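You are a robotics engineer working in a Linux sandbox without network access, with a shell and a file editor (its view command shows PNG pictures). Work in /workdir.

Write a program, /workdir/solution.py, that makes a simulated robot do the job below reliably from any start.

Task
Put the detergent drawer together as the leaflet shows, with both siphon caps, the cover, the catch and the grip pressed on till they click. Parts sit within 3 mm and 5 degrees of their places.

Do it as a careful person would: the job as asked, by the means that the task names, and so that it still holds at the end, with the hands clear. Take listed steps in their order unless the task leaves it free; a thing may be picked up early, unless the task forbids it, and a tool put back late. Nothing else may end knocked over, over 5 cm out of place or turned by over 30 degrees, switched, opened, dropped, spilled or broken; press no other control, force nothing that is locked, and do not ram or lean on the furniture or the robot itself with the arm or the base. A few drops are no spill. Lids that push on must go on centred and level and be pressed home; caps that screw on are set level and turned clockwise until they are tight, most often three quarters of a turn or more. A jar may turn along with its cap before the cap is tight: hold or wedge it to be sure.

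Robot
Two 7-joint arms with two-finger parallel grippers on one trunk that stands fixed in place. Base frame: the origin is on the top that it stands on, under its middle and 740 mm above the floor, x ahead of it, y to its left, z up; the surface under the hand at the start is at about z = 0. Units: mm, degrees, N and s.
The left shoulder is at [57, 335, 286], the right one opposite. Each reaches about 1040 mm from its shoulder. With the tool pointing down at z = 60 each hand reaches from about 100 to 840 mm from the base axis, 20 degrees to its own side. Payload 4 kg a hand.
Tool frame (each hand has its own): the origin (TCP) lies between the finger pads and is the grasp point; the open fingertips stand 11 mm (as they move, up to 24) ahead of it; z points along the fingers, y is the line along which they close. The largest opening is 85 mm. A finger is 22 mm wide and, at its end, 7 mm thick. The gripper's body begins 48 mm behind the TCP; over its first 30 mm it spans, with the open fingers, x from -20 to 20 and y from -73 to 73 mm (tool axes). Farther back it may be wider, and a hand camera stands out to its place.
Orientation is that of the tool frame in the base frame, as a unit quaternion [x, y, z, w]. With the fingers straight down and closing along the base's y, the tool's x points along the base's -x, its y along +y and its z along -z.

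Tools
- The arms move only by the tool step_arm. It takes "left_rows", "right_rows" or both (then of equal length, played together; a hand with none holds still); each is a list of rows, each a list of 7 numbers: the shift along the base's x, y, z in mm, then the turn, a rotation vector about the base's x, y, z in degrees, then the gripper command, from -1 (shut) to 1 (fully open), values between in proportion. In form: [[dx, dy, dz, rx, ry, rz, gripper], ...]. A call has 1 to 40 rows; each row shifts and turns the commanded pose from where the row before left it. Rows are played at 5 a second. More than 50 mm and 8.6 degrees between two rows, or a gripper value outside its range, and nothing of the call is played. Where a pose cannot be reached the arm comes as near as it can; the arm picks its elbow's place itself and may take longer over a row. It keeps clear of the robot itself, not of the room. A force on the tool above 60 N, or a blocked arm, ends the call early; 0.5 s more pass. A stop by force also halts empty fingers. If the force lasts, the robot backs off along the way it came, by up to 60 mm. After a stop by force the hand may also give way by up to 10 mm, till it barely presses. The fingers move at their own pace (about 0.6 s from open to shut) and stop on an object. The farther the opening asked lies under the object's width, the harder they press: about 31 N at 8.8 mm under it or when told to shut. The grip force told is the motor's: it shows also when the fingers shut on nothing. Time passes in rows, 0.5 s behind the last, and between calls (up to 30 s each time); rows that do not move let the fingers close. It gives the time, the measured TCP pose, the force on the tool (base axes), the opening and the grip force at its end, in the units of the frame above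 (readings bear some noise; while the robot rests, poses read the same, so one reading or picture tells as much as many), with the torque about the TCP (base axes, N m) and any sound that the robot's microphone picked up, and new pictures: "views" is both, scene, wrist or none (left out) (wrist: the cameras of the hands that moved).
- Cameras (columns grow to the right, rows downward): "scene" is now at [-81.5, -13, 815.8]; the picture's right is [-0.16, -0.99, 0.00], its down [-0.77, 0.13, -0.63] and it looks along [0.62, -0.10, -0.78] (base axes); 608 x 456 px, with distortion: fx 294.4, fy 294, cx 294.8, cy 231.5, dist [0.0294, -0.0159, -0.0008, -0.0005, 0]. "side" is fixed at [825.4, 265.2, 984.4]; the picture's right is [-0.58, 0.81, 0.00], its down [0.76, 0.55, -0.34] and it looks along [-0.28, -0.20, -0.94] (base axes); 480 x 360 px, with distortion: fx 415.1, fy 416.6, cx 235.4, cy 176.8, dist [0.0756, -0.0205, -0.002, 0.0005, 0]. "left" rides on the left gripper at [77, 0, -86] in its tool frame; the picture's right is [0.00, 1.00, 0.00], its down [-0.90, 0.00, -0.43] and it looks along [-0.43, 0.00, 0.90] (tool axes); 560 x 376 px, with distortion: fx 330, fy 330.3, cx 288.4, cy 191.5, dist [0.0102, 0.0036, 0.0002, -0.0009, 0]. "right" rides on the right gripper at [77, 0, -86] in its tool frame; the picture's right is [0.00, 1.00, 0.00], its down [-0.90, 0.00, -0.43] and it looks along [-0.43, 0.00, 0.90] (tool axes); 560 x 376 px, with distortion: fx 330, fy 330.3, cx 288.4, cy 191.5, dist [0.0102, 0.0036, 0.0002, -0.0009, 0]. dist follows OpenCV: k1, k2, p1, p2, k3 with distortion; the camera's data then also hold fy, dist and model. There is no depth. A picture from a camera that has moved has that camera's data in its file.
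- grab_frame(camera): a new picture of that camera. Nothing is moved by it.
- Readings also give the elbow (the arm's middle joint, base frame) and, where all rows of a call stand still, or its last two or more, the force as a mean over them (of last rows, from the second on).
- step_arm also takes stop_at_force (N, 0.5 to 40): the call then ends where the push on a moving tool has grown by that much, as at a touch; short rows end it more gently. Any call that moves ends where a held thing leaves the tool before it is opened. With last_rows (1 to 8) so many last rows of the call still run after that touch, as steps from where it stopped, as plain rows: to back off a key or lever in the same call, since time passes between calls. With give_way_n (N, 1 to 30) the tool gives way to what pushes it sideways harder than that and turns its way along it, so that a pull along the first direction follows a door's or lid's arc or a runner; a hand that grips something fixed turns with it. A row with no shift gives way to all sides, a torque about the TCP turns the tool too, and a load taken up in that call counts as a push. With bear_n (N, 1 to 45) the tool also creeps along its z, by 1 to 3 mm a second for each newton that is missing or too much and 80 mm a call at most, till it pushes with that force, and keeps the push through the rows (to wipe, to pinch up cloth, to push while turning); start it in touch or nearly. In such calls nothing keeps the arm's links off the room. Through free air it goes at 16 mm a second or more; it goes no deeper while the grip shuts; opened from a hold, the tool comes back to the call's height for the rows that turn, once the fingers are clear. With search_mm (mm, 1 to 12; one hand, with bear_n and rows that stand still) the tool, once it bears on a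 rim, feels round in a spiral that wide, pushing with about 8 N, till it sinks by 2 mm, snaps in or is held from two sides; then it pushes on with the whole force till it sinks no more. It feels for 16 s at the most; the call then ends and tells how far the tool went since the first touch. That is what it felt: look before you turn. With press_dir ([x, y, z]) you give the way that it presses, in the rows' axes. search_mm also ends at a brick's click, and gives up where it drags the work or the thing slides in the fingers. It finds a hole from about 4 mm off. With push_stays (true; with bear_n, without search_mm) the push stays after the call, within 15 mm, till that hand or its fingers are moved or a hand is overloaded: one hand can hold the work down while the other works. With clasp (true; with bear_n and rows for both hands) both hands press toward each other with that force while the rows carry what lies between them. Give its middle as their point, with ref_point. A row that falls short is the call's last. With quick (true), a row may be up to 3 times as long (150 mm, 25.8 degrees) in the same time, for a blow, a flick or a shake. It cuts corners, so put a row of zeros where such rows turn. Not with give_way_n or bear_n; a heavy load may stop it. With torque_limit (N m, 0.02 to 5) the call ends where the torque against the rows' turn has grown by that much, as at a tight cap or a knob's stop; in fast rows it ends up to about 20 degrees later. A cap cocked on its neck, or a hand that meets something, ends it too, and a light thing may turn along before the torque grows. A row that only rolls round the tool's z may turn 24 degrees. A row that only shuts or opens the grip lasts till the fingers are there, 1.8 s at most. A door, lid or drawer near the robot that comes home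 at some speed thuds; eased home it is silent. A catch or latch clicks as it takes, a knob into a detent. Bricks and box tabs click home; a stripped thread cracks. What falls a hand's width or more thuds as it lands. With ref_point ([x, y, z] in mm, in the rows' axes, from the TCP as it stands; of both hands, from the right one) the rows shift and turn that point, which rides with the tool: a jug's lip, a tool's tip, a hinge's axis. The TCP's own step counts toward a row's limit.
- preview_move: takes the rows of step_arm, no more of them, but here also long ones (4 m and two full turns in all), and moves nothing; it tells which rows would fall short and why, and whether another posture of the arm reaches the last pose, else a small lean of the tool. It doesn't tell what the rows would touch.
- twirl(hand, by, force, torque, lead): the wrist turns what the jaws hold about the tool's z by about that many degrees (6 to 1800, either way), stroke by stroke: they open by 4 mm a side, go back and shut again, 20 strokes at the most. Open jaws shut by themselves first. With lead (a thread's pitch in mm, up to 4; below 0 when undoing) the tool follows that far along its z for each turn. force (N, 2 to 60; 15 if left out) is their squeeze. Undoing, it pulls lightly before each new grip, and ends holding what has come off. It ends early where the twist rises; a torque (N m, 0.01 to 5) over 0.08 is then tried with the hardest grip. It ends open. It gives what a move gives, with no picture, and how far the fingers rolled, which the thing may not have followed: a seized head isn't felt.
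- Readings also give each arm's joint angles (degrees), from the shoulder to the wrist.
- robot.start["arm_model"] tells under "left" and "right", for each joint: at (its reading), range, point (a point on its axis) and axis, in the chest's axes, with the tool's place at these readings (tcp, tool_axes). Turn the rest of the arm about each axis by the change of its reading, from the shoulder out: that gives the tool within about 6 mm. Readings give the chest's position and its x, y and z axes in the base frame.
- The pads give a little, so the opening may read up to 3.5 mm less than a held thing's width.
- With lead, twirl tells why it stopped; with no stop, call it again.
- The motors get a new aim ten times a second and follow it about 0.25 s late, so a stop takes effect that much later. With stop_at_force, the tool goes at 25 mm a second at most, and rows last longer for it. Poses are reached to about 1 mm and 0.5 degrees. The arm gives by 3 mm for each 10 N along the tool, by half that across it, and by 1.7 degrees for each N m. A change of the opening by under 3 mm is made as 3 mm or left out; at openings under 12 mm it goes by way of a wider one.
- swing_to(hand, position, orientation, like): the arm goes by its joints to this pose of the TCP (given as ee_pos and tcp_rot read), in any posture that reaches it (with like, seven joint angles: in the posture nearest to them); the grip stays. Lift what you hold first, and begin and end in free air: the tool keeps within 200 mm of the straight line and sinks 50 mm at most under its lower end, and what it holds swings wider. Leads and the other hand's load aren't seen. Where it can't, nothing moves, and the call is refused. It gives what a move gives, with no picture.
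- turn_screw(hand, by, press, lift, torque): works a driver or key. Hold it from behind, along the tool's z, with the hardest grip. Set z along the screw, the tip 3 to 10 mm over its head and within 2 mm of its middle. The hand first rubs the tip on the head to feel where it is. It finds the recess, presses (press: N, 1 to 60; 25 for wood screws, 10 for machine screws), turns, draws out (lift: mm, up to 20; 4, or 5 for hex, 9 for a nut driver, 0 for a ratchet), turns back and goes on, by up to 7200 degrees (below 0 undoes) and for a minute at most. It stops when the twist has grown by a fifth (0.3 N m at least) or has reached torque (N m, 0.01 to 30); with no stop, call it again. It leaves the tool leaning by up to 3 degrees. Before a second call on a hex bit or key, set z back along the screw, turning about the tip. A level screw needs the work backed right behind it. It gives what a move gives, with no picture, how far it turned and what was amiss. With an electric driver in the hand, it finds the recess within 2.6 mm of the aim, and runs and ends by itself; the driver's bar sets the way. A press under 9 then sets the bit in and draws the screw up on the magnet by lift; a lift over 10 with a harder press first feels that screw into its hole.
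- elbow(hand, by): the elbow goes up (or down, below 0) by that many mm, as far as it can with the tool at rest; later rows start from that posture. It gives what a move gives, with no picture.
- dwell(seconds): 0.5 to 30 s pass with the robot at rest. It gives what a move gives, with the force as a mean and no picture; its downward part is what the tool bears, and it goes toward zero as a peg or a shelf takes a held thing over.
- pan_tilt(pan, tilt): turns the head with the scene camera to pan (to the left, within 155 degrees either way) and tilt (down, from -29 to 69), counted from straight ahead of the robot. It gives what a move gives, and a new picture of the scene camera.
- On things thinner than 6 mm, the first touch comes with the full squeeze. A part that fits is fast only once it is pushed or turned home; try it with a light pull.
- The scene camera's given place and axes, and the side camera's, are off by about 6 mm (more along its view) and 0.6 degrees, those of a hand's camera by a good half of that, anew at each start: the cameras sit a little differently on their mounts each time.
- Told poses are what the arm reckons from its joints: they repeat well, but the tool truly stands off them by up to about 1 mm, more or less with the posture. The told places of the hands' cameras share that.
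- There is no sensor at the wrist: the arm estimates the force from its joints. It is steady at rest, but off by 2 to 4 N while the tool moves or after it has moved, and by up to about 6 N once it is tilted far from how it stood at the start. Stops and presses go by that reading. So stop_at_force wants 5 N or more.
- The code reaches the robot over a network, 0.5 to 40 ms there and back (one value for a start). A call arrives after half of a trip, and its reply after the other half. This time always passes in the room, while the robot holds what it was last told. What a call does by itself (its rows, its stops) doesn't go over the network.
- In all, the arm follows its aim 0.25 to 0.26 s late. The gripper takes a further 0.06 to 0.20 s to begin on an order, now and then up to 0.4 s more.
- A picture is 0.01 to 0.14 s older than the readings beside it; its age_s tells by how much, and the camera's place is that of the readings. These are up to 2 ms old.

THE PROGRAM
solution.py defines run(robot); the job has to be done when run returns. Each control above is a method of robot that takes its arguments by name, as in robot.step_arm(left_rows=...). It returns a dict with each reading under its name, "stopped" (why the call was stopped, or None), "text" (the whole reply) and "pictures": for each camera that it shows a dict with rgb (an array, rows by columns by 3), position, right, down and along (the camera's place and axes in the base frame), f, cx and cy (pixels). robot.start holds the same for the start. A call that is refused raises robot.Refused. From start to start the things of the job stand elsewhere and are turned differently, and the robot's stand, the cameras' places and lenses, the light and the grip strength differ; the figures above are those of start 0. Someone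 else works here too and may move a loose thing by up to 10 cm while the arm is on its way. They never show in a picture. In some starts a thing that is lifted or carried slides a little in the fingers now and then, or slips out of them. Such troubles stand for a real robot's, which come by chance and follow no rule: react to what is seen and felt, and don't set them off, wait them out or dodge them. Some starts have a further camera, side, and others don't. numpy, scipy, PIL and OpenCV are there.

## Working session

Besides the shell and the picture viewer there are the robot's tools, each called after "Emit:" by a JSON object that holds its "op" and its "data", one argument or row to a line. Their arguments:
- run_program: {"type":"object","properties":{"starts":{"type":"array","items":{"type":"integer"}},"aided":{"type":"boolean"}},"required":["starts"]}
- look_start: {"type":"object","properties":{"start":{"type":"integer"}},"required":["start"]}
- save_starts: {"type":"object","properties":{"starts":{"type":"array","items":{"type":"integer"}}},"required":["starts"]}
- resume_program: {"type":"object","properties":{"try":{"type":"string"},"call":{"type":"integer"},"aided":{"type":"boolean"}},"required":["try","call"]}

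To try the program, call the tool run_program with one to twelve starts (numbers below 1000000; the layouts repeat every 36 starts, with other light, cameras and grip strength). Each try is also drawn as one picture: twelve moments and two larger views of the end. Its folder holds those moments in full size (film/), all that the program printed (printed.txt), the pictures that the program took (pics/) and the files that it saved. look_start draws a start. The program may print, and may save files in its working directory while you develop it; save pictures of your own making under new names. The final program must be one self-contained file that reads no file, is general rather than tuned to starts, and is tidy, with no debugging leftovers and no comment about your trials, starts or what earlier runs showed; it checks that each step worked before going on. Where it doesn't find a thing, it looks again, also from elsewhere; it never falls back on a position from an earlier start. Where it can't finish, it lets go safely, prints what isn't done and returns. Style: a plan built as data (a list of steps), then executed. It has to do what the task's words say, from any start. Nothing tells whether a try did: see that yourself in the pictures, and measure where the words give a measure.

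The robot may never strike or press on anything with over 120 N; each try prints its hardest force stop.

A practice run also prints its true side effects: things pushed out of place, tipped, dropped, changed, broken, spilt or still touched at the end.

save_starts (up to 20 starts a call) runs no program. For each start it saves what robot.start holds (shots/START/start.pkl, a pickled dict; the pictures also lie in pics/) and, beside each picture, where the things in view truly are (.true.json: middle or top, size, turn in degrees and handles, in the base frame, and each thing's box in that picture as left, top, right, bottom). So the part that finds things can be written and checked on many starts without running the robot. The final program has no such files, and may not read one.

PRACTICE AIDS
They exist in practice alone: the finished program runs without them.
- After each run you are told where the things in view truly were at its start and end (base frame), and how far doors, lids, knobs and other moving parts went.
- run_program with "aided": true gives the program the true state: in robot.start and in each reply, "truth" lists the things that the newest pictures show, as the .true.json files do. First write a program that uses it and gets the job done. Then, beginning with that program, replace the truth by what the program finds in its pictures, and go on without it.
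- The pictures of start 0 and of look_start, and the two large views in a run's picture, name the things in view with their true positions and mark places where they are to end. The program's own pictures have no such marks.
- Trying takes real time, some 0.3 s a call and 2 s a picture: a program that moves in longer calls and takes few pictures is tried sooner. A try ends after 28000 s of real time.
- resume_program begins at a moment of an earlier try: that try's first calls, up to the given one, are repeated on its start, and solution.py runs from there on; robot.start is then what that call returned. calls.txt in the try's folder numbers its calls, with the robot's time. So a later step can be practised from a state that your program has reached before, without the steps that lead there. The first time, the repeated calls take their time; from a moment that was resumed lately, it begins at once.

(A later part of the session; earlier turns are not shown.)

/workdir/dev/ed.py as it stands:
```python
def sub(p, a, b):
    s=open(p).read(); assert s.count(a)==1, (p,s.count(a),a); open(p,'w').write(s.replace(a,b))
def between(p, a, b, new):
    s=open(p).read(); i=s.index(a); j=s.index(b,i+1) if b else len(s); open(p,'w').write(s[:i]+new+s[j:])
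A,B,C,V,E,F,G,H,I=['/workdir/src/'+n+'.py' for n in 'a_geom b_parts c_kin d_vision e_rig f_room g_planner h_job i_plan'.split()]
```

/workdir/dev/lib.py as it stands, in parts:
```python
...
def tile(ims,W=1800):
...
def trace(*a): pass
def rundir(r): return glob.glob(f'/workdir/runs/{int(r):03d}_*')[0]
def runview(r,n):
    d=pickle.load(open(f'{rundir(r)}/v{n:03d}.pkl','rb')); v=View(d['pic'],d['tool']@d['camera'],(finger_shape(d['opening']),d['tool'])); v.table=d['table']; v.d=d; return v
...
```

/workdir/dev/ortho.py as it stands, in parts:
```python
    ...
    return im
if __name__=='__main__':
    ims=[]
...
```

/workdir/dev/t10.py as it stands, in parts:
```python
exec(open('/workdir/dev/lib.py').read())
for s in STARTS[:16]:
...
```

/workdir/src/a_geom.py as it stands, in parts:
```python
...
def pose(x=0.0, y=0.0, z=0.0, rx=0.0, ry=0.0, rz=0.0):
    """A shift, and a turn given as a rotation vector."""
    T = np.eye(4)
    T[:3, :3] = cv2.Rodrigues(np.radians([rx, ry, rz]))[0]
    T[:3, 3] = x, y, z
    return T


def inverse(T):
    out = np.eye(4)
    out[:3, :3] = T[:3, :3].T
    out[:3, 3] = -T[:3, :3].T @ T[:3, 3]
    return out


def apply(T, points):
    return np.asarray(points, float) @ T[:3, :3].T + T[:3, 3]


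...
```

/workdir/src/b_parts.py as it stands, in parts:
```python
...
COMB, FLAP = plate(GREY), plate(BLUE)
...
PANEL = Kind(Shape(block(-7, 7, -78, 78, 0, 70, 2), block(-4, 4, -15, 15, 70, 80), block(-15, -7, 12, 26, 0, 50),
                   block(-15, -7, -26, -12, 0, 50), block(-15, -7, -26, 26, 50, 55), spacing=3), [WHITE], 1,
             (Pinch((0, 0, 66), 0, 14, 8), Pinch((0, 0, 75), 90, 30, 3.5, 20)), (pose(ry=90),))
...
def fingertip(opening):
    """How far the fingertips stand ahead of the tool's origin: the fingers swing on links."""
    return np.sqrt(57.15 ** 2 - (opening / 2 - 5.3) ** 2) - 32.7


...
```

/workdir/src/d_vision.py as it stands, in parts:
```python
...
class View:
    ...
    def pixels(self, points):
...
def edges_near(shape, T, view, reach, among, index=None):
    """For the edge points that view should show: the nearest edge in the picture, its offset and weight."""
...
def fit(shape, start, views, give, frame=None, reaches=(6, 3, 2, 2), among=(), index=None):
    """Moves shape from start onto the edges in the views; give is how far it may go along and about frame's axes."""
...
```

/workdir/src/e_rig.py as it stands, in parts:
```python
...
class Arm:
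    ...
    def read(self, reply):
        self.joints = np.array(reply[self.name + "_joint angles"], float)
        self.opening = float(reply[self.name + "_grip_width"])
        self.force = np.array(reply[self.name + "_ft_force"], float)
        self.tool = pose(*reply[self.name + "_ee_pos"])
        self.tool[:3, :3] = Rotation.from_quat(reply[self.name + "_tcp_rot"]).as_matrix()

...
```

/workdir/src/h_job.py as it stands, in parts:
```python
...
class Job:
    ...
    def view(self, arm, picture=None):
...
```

```bash
cd /workdir && grep -v "detect\|(view" runs/013_start4/log.txt | cut -c1-330; echo; grep -v "detect\|(view" runs/013_start5/log.txt | cut -c1-330
```

```text
[22 42s] MOVE powder comb left 7 7 28 True [491.78 211.15   3.82]
[27 82s] take powder comb 0.99 272 [ 0.76  0.1  -0.17] [-0.1   0.12 -0.17]
[31 88s] gripped 28.1 28 [-0.26  0.22 -0.2 ] [ 0.7  0.  -0.3]
[35 91s] in hand 0.87 315 [-0.04  0.17 -0.44] [-0.15  0.5   0.1 ]
[38 96s] in hand 0.89 315 [-0.06 -0.14 -0.15] [0.08 0.18 0.  ]
[38 96s] measure body 0.89 1814 [ 1.58  0.93 -0.41] [0.23 0.08 0.12]
[38 96s] off 1.63
[41 99s] in hand 0.61 309 [-1.6  -0.55 -0.48] [ 0.34  1.59 -0.06]
[41 99s] measure body 0.91 1747 [ 0.07 -0.04  0.05] [0.1  0.06 0.03]
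[41 99s] off 2.09
[44 102s] in hand 0.61 310 [ 0.02 -0.23 -0.14] [ 0.2   0.05 -0.03]
[44 102s] measure body 0.92 1617 [-0.16  0.1  -0.03] [-0.12  0.01 -0.05]
[44 102s] off 0.46
[46 106s] pushed [ 0.48 -0.9  43.04] [ 0.  -0.6 -2.5] 0
[47 112s]   >> step_arm stopped in row 8 (left hand): it sank and bears again, or is held from two sides; the commanded pose is now the measured one None
[47 112s] searched [-0.32  0.2  -0.56] [-0.2 -1.4 -0.6] 0 
stopped in row 8 (left hand): it sank and bears again, or is held from two sides; the commanded pose is now the measured one
[49 113s] in hand 0.7 309 [0.4  0.12 0.07] [-0.02 -0.3   0.13]
[49 113s] measure body 0.95 2049 [ 0.83  0.95 -0.01] [-0.01 -0.11  0.62]
[49 113s] rel [-0.6   0.66 -0.5 ]
[53 118s] measure body 0.87 1937 [0.02 0.08 0.26] [-0.05  0.11 -0.03]
[53 118s] check 0.96 [ 0.66 -0.14 -2.52] [-0.84  0.27 -0.33]
[53 118s] MOVE liquid flap left 0 0 28 True [479.07  98.76   3.66]
[57 125s] take liquid flap 0.95 294 [1.13 0.13 0.1 ] [-0.17  0.17  0.12]
[61 131s] gripped 28.1 28 [ 0.03 -0.37 -0.13] [ 0.1  0.9 -0.4]
[65 134s] in hand 0.77 352 [ 0.07 -0.28  1.64] [ 0.18 -0.62  0.18]
[69 142s] in hand 0.78 333 [-1.59  0.26 -1.37] [-0.2   1.94 -0.18]
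[69 142s] measure body 0.9 2721 [-0.73 -0.07 -0.36] [-0.25  0.06  0.04]
[69 142s] off 1.49
[72 144s] in hand 0.8 334 [ 0.14  0.05 -0.49] [-0.05  0.02 -0.03]
[72 144s] measure body 0.91 2682 [-0.02  0.05 -0.14] [-0.02  0.14  0.04]
[72 144s] off 0.16
[74 153s] pushed [ 0.98 -0.42  0.12] [-2.9 -0.2  3.7] 0
[76 154s] in hand 0.79 350 [-0.18 -0.    0.56] [-0.03  0.47  0.08]
[76 154s] measure body 0.92 2913 [ 0.21 -1.05  0.29] [0.06 0.   0.12]
[76 154s] rel [-0.69  0.82 -0.69]
[80 159s] measure body 0.88 2737 [-0.05 -0.12 -0.39] [-0.16  0.08 -0.09]
[80 159s] check 0.96 [-0.48  0.18 -3.49] [-0.17  0.32  0.26]
[84 164s] hole 0.59 0.96
[84 164s] MOVE first siphon cap left 37 52 18 False [375.64 -71.72   0.  ]
[90 180s] take first siphon cap 0.93 192 [-0.79 -0.6   0.54] [-0.01 -0.   -0.36]
[94 185s] gripped 18.1 18 [0.25 0.29 0.66] [-0.2 -1.   0.3]
[98 189s] in hand 0.9 144 [-0.75 -0.14  1.34] [-0.07 -0.34 -0.  ]
[107 203s] in hand 0.9 144 [-0.04  0.03  0.11] [0.05 0.11 0.01]
[110 208s] set down [-0.59  0.56 -0.1 ] [0.5 0.7 1.3]
[112 211s] MOVE first siphon cap left 0 0 18 True [557.25 221.9    2.39]
[118 218s] take first siphon cap 0.65 139 [-2.44  0.39 -0.81] [-0.04  0.15  0.  ]
[122 223s] gripped 18.1 18 [-0.58 -0.62  0.32] [0.4 0.3 0.4]
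[126 227s] in hand 0.96 126 [-0.58  0.16  0.86] [ 0.25 -0.02  0.  ]
[132 240s] in hand 0.94 126 [ 0.33 -0.07 -0.28] [-0.29  0.03 -0.  ]
[132 240s] measure body 0.95 2317 [ 0.53 -0.05  0.1 ] [ 0.24 -0.22  0.06]
[132 240s] off 1.38
[135 242s] in hand 0.98 125 [ 0.48 -0.07 -0.73] [ 0.01  0.19 -0.01]
[135 242s] measure body 0.96 2126 [ 0.05 -0.07 -0.08] [ 0.08 -0.06  0.02]
[135 242s] off 0.3
[137 245s] pushed [ 0.28 -0.2  30.45] [-1.7 -1.3 -0.3] 0
[138 264s] searched [0.28 0.   1.65] [2.  0.7 6.4] 0 
[140 265s] in hand 0.91 126 [ 0.18  0.04 -0.78] [ 0.18 -0.01 -0.01]
[140 265s] measure body 0.95 1889 [0.32 0.75 0.11] [ 0.05 -0.1  -0.43]
[140 265s] rel [ 0.4  -0.45  2.15]
[149 293s] touched [0.34 0.26 1.44] [ 1.8  0.5 -0.6] 0
[150 296s]   >> step_arm None snap
[150 296s] pressed 15 [0.44 0.16 0.24] [-2.9  1.2 15.2] 1
[153 298s] measure body 0.95 2259 [ 0.31 -0.08 -0.27] [-0.04  0.05 -0.01]
[153 298s] check 0.97 [ 0.23 -1.25  3.53] [-0.17 -1.44 -0.93]
[158 304s] hole -0.01 0.95
[158 304s] MOVE second siphon cap left 60 30 18 True [551.81 166.62   2.9 ]
[173 336s] take second siphon cap 0.99 174 [-0.72 -0.45  0.  ] [ 0.04  0.11 -0.33]
[177 341s] gripped 18.1 18 [ 0.81  0.38 -0.11] [ 1.  -0.6  1.7]
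[181 344s] in hand 0.95 146 [-0.99 -0.44  0.97] [-0.31 -0.39 -0.03]
[186 354s] refused it found no way there; nothing moved [  25.1   36.2    2.7  108.1 -138.7   -4.6   56.3] [ 24.17  34.98   4.04 109.1  -32.76   4.88 -56.6 ]
[187 355s] refused it found no way there; nothing moved [  16.5   35.3   -6.9  108.8 -141.9   -5.3   55. ] [ 21.83  33.96   4.2  109.09 -15.61   8.74 -79.81]
[188 356s] refused it found no way there; nothing moved [  11.5   34.8  -10.6  108.8 -144.8  -10.    52.3] [ 16.01  31.61   4.71 111.37 -43.05  16.84 -71.49]
[189 358s] refused it found no way there; nothing moved [  -5.7   34.9  -27.1  110.2 -150.8  -14.9   41.1] [ 10.16  30.51   5.21 114.37 -59.03  24.85 -74.16]
[190 359s] refused it found no way there; nothing moved [ -23.2   38.8  -43.1  113.4 -151.4  -14.9   25.6] [  8.2   30.46   5.37 115.54 -63.77  27.56 -75.43]
[193 361s] in hand 0.96 149 [-0.09  0.18  0.16] [0.03 0.11 0.05]
[193 361s] measure body 0.86 3039 [ 0.03 -0.52  0.78] [-0.04 -0.03  0.06]
[193 361s] off 2.08
[196 364s] in hand 0.98 149 [ 0.16  0.28 -0.2 ] [0.1  0.22 0.05]
[196 364s] measure body 0.83 3092 [-0.11  0.02 -0.08] [0.03 0.01 0.02]
[196 364s] off 0.78
[198 370s] pushed [0.51 0.37 1.16] [0.5 0.1 1. ] 1
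[200 372s] in hand 0.87 153 [-0.14  0.1   0.05] [ 0.1  -0.04  0.01]
[200 372s] measure body 0.81 2759 [-0.18  0.57  0.14] [-0.06 -0.04  0.26]
[200 372s] rel [0.68 0.57 1.06]
[203 375s] FAILED the left arm finds no clear way
[203 375s] MOVE softener cover left 0 0 10 True [554.83 194.66  45.24]
[203 375s] FAILED the left arm finds no clear way
[203 375s] MOVE release catch left 0 0 24 True [540.19  75.56  39.67]
[203 375s] FAILED the left arm finds no clear way
[203 375s] MOVE front panel left 0 0 14 True [499.68   4.49   0.66]
[203 375s] FAILED the left arm finds no clear way
[203 375s] MOVE grip left 0 0 20 True [331.35 109.63  69.39]
[203 375s] FAILED the left arm finds no clear way
[203 375s] FAILED the left arm finds no clear way
[203 375s] END cpu 60.63 pics 37

[23 43s] MOVE powder comb right 22 22 28 True [635.82  80.08   2.59]
[29 80s] take powder comb 0.83 258 [0.72 0.64 0.38] [-0.04 -0.37 -0.51]
[33 86s] gripped 28.1 28 [ 0.77 -0.12 -1.06] [ 1.6  1.9 -0.4]
[37 90s] in hand 0.8 219 [-9.99 -0.02 -5.21] [0.05 9.9  0.36]
[43 98s] in hand 0.94 222 [ 2.32 -0.02  1.69] [-0.   -2.46  0.2 ]
[43 98s] measure body 0.75 2348 [2.15 0.23 2.35] [ 0.1  -0.07 -0.09]
[43 98s] off 9.24
[46 100s] in hand 1.0 221 [-0.19  0.01  0.38] [-0.01 -0.06  0.03]
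[46 100s] measure body 0.72 2350 [ 0.28 -0.18  0.16] [-0.02 -0.16 -0.06]
[46 100s] off 0.4
[48 109s] pushed [-0.09 -0.13 -4.05] [ 1.6  1.2 -1.5] 0
[50 110s] in hand 1.0 221 [ 0.01 -0.    0.01] [ 0.   -0.06  0.06]
[50 110s] measure body 0.78 2332 [ 0.51  0.55 -0.27] [ 0.08 -0.29 -0.12]
[50 110s] rel [-0.93  0.45 -3.82]
[54 114s] measure body 0.79 2520 [-0.39 -5.98  0.3 ] [-0.07  0.11  0.07]
[54 114s] check 0.58 [-4.9  -0.53  4.89] [-5.1  -0.19  0.68]
[54 114s] MOVE liquid flap right 22 23 28 True [650.27 188.96   5.44]
[59 125s] take liquid flap 0.8 258 [0.43 0.42 0.69] [ 0.04 -0.25  0.08]
[63 130s] gripped 28.1 28 [-0.49 -0.11  0.32] [ 2.7  0.5 -2.1]
[67 134s] in hand 0.92 225 [-0.55  0.05 -0.26] [-0.05  0.3  -0.21]
[71 141s] in hand 0.97 225 [-0.06  0.03  0.1 ] [-0.02 -0.03 -0.1 ]
[71 141s] measure body 0.94 1698 [-0.75  0.79 -0.1 ] [ 0.01 -0.02  0.09]
[71 141s] off 2.18
[74 143s] in hand 1.0 225 [-0.07  0.02  0.23] [-0.02 -0.09 -0.09]
[74 143s] measure body 0.94 1733 [-0.07 -0.13  0.18] [ 0.15  0.02 -0.04]
[74 143s] off 0.75
[76 151s] pushed [-0.4  -0.1  -3.21] [1.8 1.7 1.1] 0
[78 152s] in hand 1.0 224 [-0.06 -0.01  0.11] [ 0.01 -0.01  0.03]
[78 152s] measure body 0.9 2373 [-0.23  0.36 -0.33] [-0.   -0.1   0.08]
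[78 152s] rel [-0.51  0.51 -3.04]
[82 156s] measure body 0.86 2338 [0.11 0.28 0.3 ] [-0.11  0.01  0.04]
[82 156s] check 0.92 [ 0.65 -0.51  3.47] [ 0.36 -0.97  0.13]
[89 163s] hole 0.02 0.99
[89 163s] MOVE first siphon cap right 33 60 18 False [ 600. -150.    0.]
[93 172s] take first siphon cap 0.95 163 [0.2  0.96 0.5 ] [ 0.04 -0.03  0.27]
[97 177s] gripped 17.3 18 [-0.19  0.03 -0.06] [ 2.1  0.4 -1.5]
[101 180s] in hand 0.87 110 [-0.15 -0.34 -0.01] [ 0.34 -0.54  0.02]
[108 192s] refused it found no way there; nothing moved [ 29.8  43.2 -13.7  88.1 -30.    9.4  15. ] [  29.87   43.12  -14.28   90.62 -112.8    -4.83   94.89]
[109 193s] refused it found no way there; nothing moved [ 35.3  42.2  -5.   90.8 -31.9   2.5  10.3] [ 29.71  41.99 -15.92  96.75 -77.2  -15.42  53.89]
[116 203s] in hand 0.91 112 [ 0.07 -0.06  0.51] [-0.   -0.58 -0.  ]
[119 207s] set down [-0.17 -0.21  2.58] [ 1.2  0.  -3. ]
[121 210s] MOVE first siphon cap right 0 1 18 True [572.84  64.57   4.65]
[136 234s] take first siphon cap 0.76 147 [-0.08  1.04 -1.08] [ 0.03 -0.05  0.  ]
[140 239s] gripped 18.0 18 [ 0.43  0.5  -0.45] [ 1.2 -0.7 -0.6]
[144 243s] in hand 0.92 133 [ 0.25 -0.4  -0.37] [-0.88 -0.38  0.  ]
[147 248s] in hand 0.95 135 [ 0.02 -0.09  0.1 ] [-0.36 -0.47  0.  ]
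[147 248s] measure body 0.86 2270 [-0.27 -0.15 -0.28] [0.06 0.21 0.07]
[147 248s] off 1.07
[150 250s] in hand 0.99 137 [-0.23 -0.04  0.46] [-0.36  0.01  0.  ]
[150 250s] measure body 0.91 2078 [-0.32 -0.2  -0.53] [-0.07  0.09  0.  ]
[150 250s] off 0.57
[152 257s] pushed [ 0.61  0.22 -0.12] [ 0.6 -1.7  4.7] 0
[154 258s] in hand 0.86 137 [ 0.52  0.11 -0.36] [-0.29  0.09  0.01]
[154 258s] measure body 0.89 1843 [ 1.03 -0.    0.09] [-0.04  0.16  0.45]
[154 258s] rel [ 0.19  0.63 -0.03]
[160 269s] touched [0.32 0.7  1.76] [3.1 0.  0.9] 0
[161 271s] pressed 15 [0.82 0.7  1.36] [-0.2 -2.  14.8] 0
[162 273s]   >> step_arm None snap
[162 273s] pressed 20 [1.02 0.8  0.46] [-2.4 -3.3 20.3] 1
[165 275s] measure body 0.87 2182 [0.75 0.4  0.18] [ 0.03 -0.08  0.02]
[165 275s] check 0.89 [ 0.02 -1.25  1.24] [-0.4  -0.78  0.31]
[172 283s] hole -0.0 0.94
[172 283s] MOVE second siphon cap left 45 45 18 False [500. -25.   0.]
[177 300s] take second siphon cap 0.99 202 [-1.02  1.94 -0.29] [ 0.01 -0.01 -0.2 ]
[181 305s] gripped 18.0 18 [0.24 0.55 0.24] [-3.9  1.8  3.7]
[185 308s] in hand 0.92 152 [-2.11 -0.23  4.17] [-0.08  0.1   0.  ]
[194 322s] in hand 0.94 151 [-0.17 -0.04  0.31] [-0.03  0.21 -0.  ]
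[197 328s] set down [ 0.6 -1.2 -1.5] [-5.  -1.3  1. ]
[199 330s] MOVE second siphon cap left 0 0 18 True [580.1  119.99   4.51]
[204 338s] take second siphon cap 0.76 148 [-3.59 -0.87 -1.38] [0.14 0.03 0.  ]
[208 343s] gripped 18.0 18 [-0.32  0.12 -0.05] [-0.8 -1.4  2.5]
[212 346s] in hand 0.97 132 [-0.76 -0.06  0.37] [-0.26 -0.4   0.01]
[215 352s] in hand 0.96 132 [ 0.19 -0.14 -0.14] [-0.2 -0.1  0. ]
[215 352s] measure body 0.94 2699 [-1.46  0.86 -1.7 ] [-0.13  0.03  0.14]
[215 352s] off 1.08
[218 354s] in hand 0.97 138 [ 0.45 -0.04 -0.61] [ 0.08  0.05 -0.01]
[218 354s] measure body 0.95 2721 [ 0.   -0.16  0.45] [ 0.02  0.01 -0.01]
[218 354s] off 1.27
[220 361s] pushed [-0.29  0.24  0.95] [-1.5  0.6  2.2] 1
[222 362s] in hand 0.92 134 [ 0.67  0.09 -0.73] [-0.41  0.21 -0.01]
[222 362s] measure body 0.89 2129 [-0.52  0.05 -0.24] [ 0.06  0.06 -0.15]
[222 362s] rel [-0.06 -0.88  1.91]
[228 372s] touched [-0.72 -0.32  1.89] [-3.8  1.4  3.3] 1
[229 374s] pressed 15 [-0.22 -0.42  1.49] [-8.2  2.8 16.5] 1
[230 376s] pressed 20 [ 1.28 -1.52  1.39] [-6.   2.9 19. ] 1
[231 378s]   >> step_arm None snap
[231 378s] pressed 25 [ 0.98 -1.12  0.39] [-6.5  3.7 24.3] 2
[234 380s] measure body 0.75 2862 [ 1.9  -0.18  0.12] [-0.09 -0.    0.4 ]
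[234 380s] check 0.92 [-0.09 -0.65  1.94] [-0.17  0.83  0.32]
[234 380s] MOVE softener cover left 0 0 10 True [577.78  92.48  44.79]
[241 395s] take softener cover 0.94 837 [ 0.12  0.98 -0.17] [-0.01  0.17 -0.05]
[245 400s] gripped 10.1 10 [ 0.31  0.16 -0.88] [0.2 1.3 4.2]
[249 403s] in hand 0.75 963 [-0.41  0.11  0.25] [-0.02 -0.38  0.05]
[255 421s] in hand 0.77 955 [ 0.06 -0.06  1.08] [ 0.02  0.36 -0.16]
[255 421s] measure body 0.93 1336 [ 0.11 -0.08 -0.14] [0.34 0.07 0.08]
[255 421s] off 0.52
[258 424s] in hand 0.78 942 [-0.08 -0.13  1.15] [0.13 0.15 0.04]
[258 424s] measure body 0.92 1248 [-0.06 -0.35 -0.02] [-0.03 -0.01  0.02]
[258 424s] off 0.32
[260 427s] pushed [ 0.64 -0.68  0.62] [-4.4  1.6 10.1] 2
[262 428s] in hand 0.82 942 [-0.1   0.04  0.61] [-0.02 -0.45  0.03]
[262 428s] measure body 0.84 1178 [ 0.32 -0.06 -0.01] [-0.1  -0.    0.03]
[262 428s] rel [-0.98 -0.43 -0.07]
[268 438s] touched [ 0.35 -0.65  1.35] [-1.5  1.2  1. ] 2
[269 441s] pressed 15 [ 0.75 -0.65  1.05] [-4.1  2.8 14.7] 2
[270 443s] pressed 20 [ 0.75 -0.75  1.15] [-6.1  3.5 19.8] 2
[271 445s]   >> step_arm None snap
[271 445s] pressed 25 [ 1.85 -0.95  0.15] [-6.6  2.6 23.9] 3
[274 447s] measure body 0.87 1612 [1.13 1.34 0.91] [-0.93  0.31 -0.49]
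[274 447s] check 0.81 [ 1.18 -0.35  1.53] [ 0.58 -0.07  0.48]
[274 447s] MOVE release catch left 0 1 24 True [590.37 213.52  39.35]
[279 459s] take release catch 0.9 160 [ 1.53  1.49 -1.58] [ 0.1   0.05 -0.  ]
[283 464s] gripped 23.6 24 [-0.08  0.11 -0.23] [-2.4 -0.4  3.4]
[287 468s] in hand 0.93 145 [-1.21 -0.12  0.76] [ 0.13 -0.13  0.  ]
[292 473s] in hand 0.96 144 [-0.16 -0.04  0.25] [ 0.07 -0.07 -0.  ]
[292 473s] measure body 0.89 1833 [ 0.21 -2.18 -0.51] [ 0.19 -0.13  0.68]
[292 473s] off 2.53
[295 476s] in hand 0.98 145 [ 0.05  0.01 -0.06] [-0.07 -0.01  0.  ]
[295 476s] measure body 0.9 1874 [-0.08  0.14 -0.35] [ 0.27 -0.06 -0.01]
[295 476s] off 0.23
[297 479s] pushed [-0.65  0.03  8.17] [-1.2  0.4  0.8] 3
[298 483s]   >> step_arm stopped in row 8 (left hand): it sank and bears again, or is held from two sides; the commanded pose is now the measured one None
[298 483s] searched [-0.45 -0.27 -1.63] [-2.9  1.5  2.7] 3 
stopped in row 8 (left hand): it sank and bears again, or is held from two sides; the commanded pose is now the measured one
[300 484s] in hand 0.97 144 [-0.05  0.04  0.03] [0.08 0.04 0.  ]
[300 484s] measure body 0.93 2036 [ 0.91 -0.57  0.02] [ 0.11 -0.06 -0.22]
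[300 484s] rel [ 0.02  1.33 -1.78]
[306 494s] touched [1.13 0.63 1.48] [-2.4  0.7  3. ] 3
[307 496s] pressed 15 [1.33 0.63 1.18] [-5.8  1.5 15.5] 3
[308 498s] pressed 20 [1.33 0.63 0.98] [-7.8  2.  20.8] 3
[309 500s]   >> step_arm None snap
[309 500s] pressed 25 [ 2.93  0.23 -0.02] [-9.1  2.8 25.9] 4
[312 502s] measure body 0.67 1730 [-1.25 -0.4   0.23] [ 0.06  0.16 -0.44]
[312 502s] check 0.89 [ 0.08 -2.13 -2.69] [-0.15  0.03  0.06]
[312 502s] MOVE front panel left 0 0 14 True [628.28 282.23   0.09]
[317 514s] take front panel 0.96 900 [ 0.58  0.65 -1.19] [-0.06 -0.05  0.05]
[321 520s] gripped 13.7 14 [-0.23  0.22 -0.44] [-2.   0.6  3.6]
[325 523s] in hand 0.71 656 [-12.35  -0.72   9.02] [10.49 -0.4  -0.24]
[332 535s] in hand 0.8 654 [8.74 0.2  5.37] [-7.27 -0.06  0.32]
[332 535s] measure body 0.87 1968 [ 3.03 -3.69  0.1 ] [-0.07 -0.41 -0.02]
[332 535s] off 7.64
[335 537s] in hand 0.88 641 [-2.02  0.3   1.45] [0.67 0.24 0.19]
[335 537s] measure body 0.82 1922 [-0.18  0.56 -0.32] [ 0.26  0.21 -0.26]
[335 537s] off 2.62
[338 539s] in hand 0.87 644 [0.27 0.17 0.46] [-0.25  0.16  0.02]
[338 539s] measure body 0.77 1868 [ 0.51 -0.26  0.36] [-0.14 -0.38  0.23]
[338 539s] off 0.99
[340 542s] pushed [-0.13  0.56 50.45] [-1.4 -0.3  2.9] 4
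[341 559s] searched [ 1.57  1.46 47.05] [-3.   2.3  8.9] 4 
[343 560s] in hand 0.88 634 [-1.51  0.56  0.21] [ 0.64  0.44 -0.15]
[343 560s] measure body 0.8 1868 [-0.27 -0.11  0.09] [-0.05  0.01 -0.03]
[343 560s] rel [ 1.29 -0.82 46.77]
[347 564s] measure body 0.84 1953 [-0.05 -0.25  0.47] [-0.23 -0.    0.03]
[347 564s] check 0.54 [-1.62  0.5   1.89] [-1.7  -0.49  0.32]
[347 564s] MOVE grip left 0 0 20 True [631.08 278.88  70.37]
[351 570s] take grip 0.98 409 [0.96 1.16 0.09] [-0.18 -0.08 -0.02]
[355 575s] gripped 20.0 20 [ 0.16 -0.93 -0.27] [-0.2  0.1  2. ]
[359 578s] in hand 0.95 416 [-0.35  0.03  0.36] [-0.01 -0.02  0.17]
[362 583s] in hand 0.95 416 [0.01 0.03 0.08] [ 0.05 -0.    0.06]
[362 583s] measure front panel 0.47 295 [0.28 0.38 0.62] [-0.01 -0.05 -1.11]
[362 583s] FAILED the front panel is not where it was
[364 586s]   >> step_arm None thud
[365 591s] END cpu 60.61 pics 62
```

```bash
cd /workdir && grep -n "view" runs/013_start5/log.txt | tail -12 | head -9; python dev/om.py 013_start5 8,9,10,11,13,53,54,55,57 3 620 || cat dev/om.py
```

```text
161:[287 468s]   (view 47 )
164:[292 473s]   (view 48 )
168:[295 476s]   (view 49 )
184:[312 502s]   (view 51 )
187:[317 514s]   (view 52 )
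190:[325 523s]   (view 53 )
193:[332 535s]   (view 54 )
197:[335 537s]   (view 55 )
201:[338 539s]   (view 56 )
import sys,cv2,glob,numpy as np
r=glob.glob(f'/workdir/runs/{sys.argv[1]}_*')[0]; ns=[int(x) for x in sys.argv[2].split(',')]; cols=int(sys.argv[3]) if len(sys.argv)>3 else 3; W=int(sys.argv[4]) if len(sys.argv)>4 else 1680//cols
import pickle,os
ims=[]
for n in ns:
    if os.path.exists(f'{r}/o{n:03d}.jpg'): im=cv2.imread(f'{r}/o{n:03d}.jpg')
    else: im=cv2.resize(pickle.load(open(f'{r}/v{n:03d}.pkl','rb'))['pic']['rgb'][...,::-1],None,fx=2,fy=2); cv2.putText(im,str(n),(10,40),0,1.3,(0,0,255),3)
    ims.append(cv2.resize(im,(W,W*376//560),interpolation=cv2.INTER_AREA))
while len(ims)%cols: ims.append(ims[0]*0)
cv2.imwrite('/workdir/pics/a.png',np.vstack([np.hstack(ims[i:i+cols]) for i in range(0,len(ims),cols)]))Traceback (most recent call last):
  File "/workdir/dev/om.py", line 2, in <module>
    r=glob.glob(f'/workdir/runs/{sys.argv[1]}_*')[0]; ns=[int(x) for x in sys.argv[2].split(',')]; cols=int(sys.argv[3]) if len(sys.argv)>3 else 3; W=int(sys.argv[4]) if len(sys.argv)>4 else 1680//cols
      ~~~~~~~~~~~~~~~~~~~~~~~~~~~~~~~~~~~~~~~~~~~^^^
IndexError: list index out of range
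```

```bash
cd /workdir && python - <<'EOF'
exec(open('/workdir/dev/ed.py').read())
sub('dev/om.py',"glob.glob(f'/workdir/runs/{sys.argv[1]}_*')[0]","(lambda a:glob.glob(f'/workdir/runs/{int(a[0]):03d}_start'+(a[1] if a[1:] else '*'))[0])(sys.argv[1].split('.'))")
sub('dev/lib.py',"glob.glob(f'/workdir/runs/{int(r):03d}_*')[0]","(lambda a:glob.glob(f'/workdir/runs/{int(a[0]):03d}_start'+(a[1] if a[1:] else '*'))[0])(str(r).split('.'))")
EOF
python dev/om.py 13.5 8,9,10,11,13,52,53,54,56 3 620
```

```text
(no output)
```

View /workdir/pics/a.png

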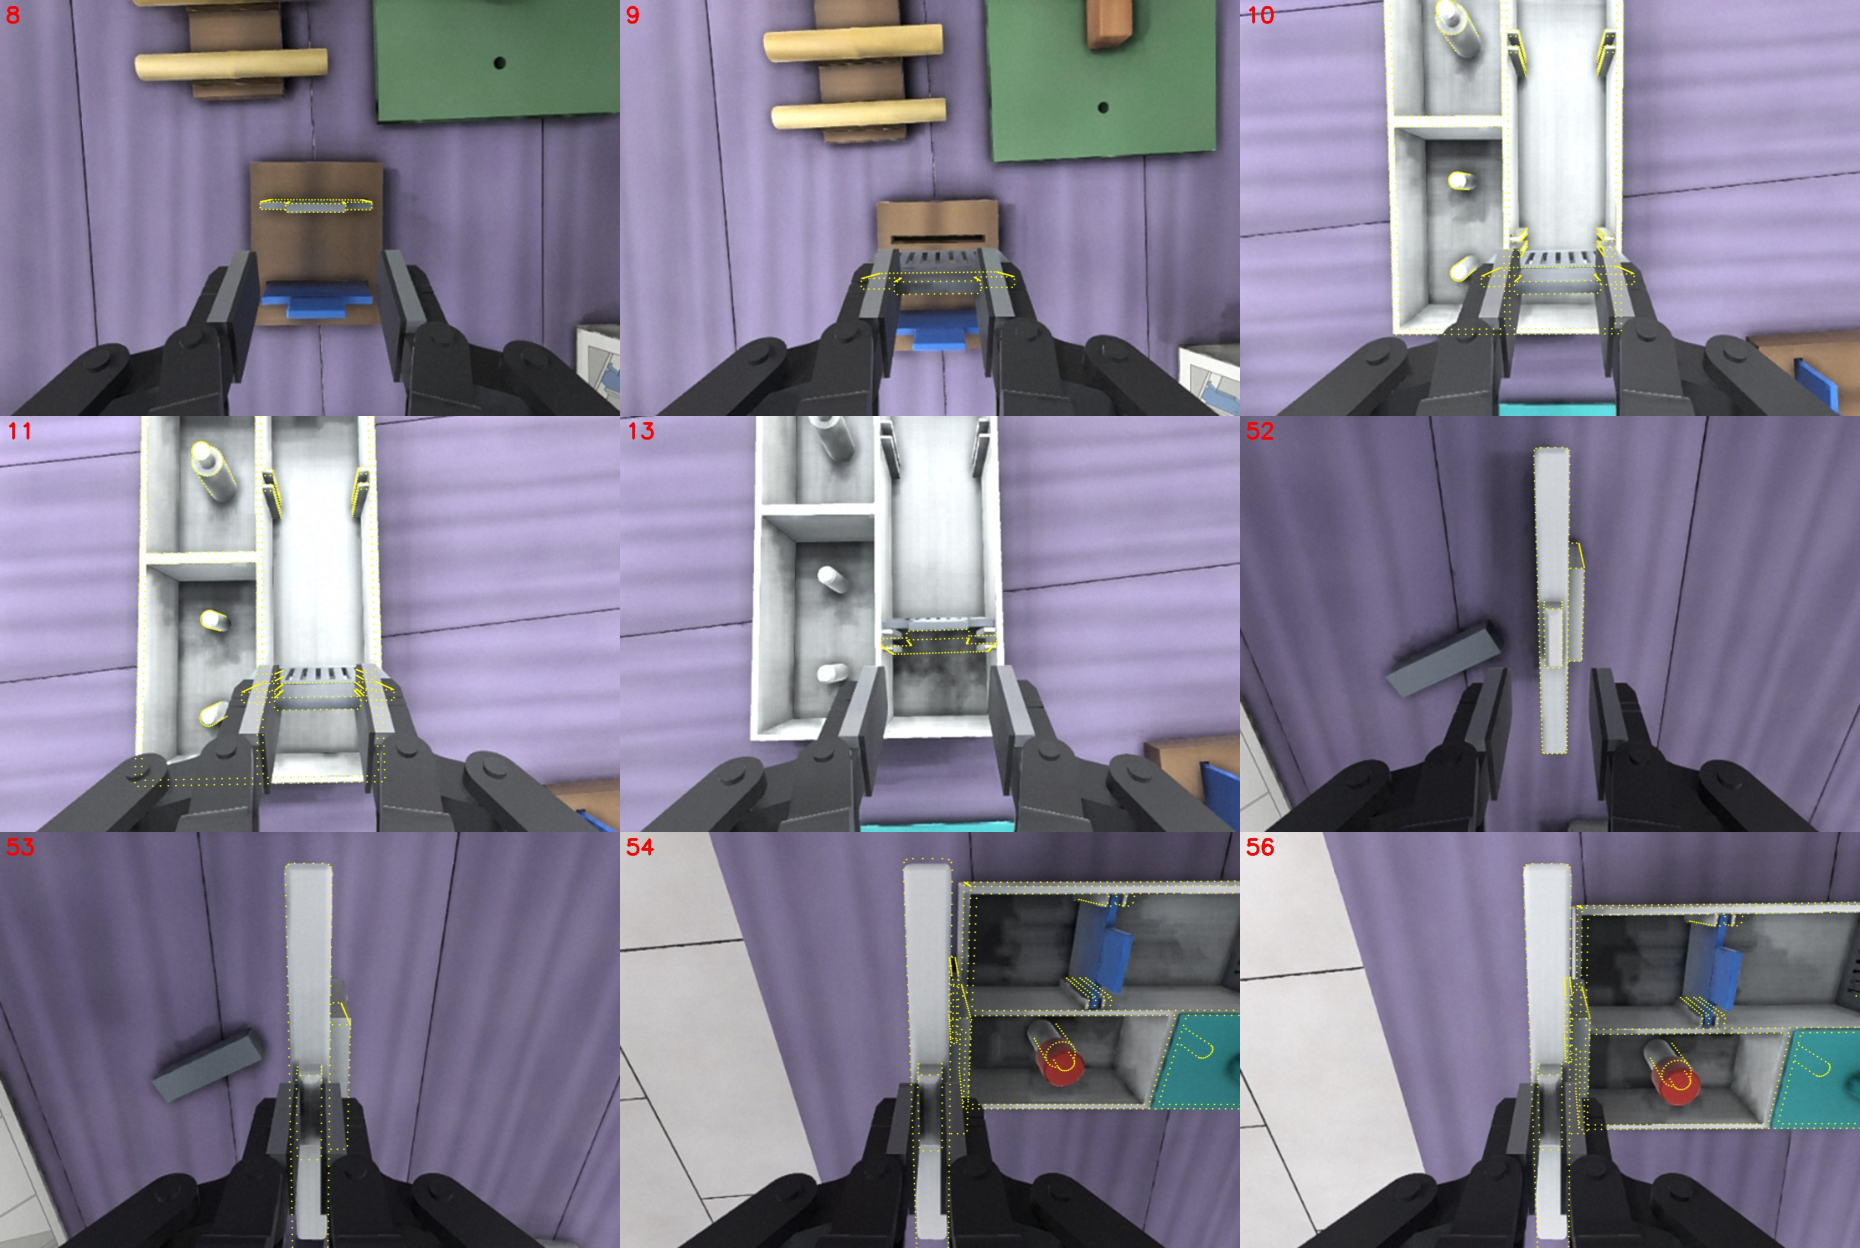

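```bash
cd /workdir && cat > dev/t11.py <<'EOF'
exec(open('/workdir/dev/lib.py').read())
def show(view,sh,T,among=(),f=3):
    im=cv2.resize(np.asarray(view.lens['rgb'])[...,::-1],None,fx=f,fy=f,interpolation=cv2.INTER_CUBIC)
    e=edges_near(sh,T,view,2,among); at=(view.pixels(apply(T,e['points']))+.5)*f-.5
    ag=e['clear']*np.clip(2-abs(e['offset'])/.6,0,1)
    for (u,v),a in zip(at,ag): cv2.circle(im,(int(u*16),int(v*16)),20,(0,255*a,255*(1-a)),-1,cv2.LINE_AA,4)
    a=np.maximum(at.min(0)-40,0).astype(int); b=(at.max(0)+40).astype(int); return im[a[1]:b[1],a[0]:b[0]]
if __name__=='__main__':
  ims=[]
  for r,n,k in(('13.5',53,PANEL),('13.5',9,COMB),('13.4',9,COMB),('13.4',11,COMB)):
    v=runview(r,n); d=v.d; T=d['tool']@d['held']; frame=d['tool']@pose(z=fingertip(d['opening'])-8)
    f=fit(k.shape,T,[v],(1,.3,1,.4,1,.4),frame,(5,3,2,2)); print(f.support,f.length,v.grain,(inverse(d['tool'])@f.pose-d['held'])[:3,3])
    ims+=[show(v,k.shape,T),show(v,k.shape,f.pose)]
  cv2.imwrite('/workdir/pics/a.png',tile(ims,1900))
EOF
python dev/t11.py
```

```text
0.573018724914794 731.3151487654366 0.8 [ 0.54 -0.51  0.52]
0.7244284385461083 222.5029238195137 0.81587297 [-0.88 -0.07 -0.28]
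0.8736487602768692 315.6217772817194 0.8 [-0.04  0.17 -0.44]
0.6401977499039122 313.6506389701569 0.9200572 [-0.04 -0.26 -0.22]
```

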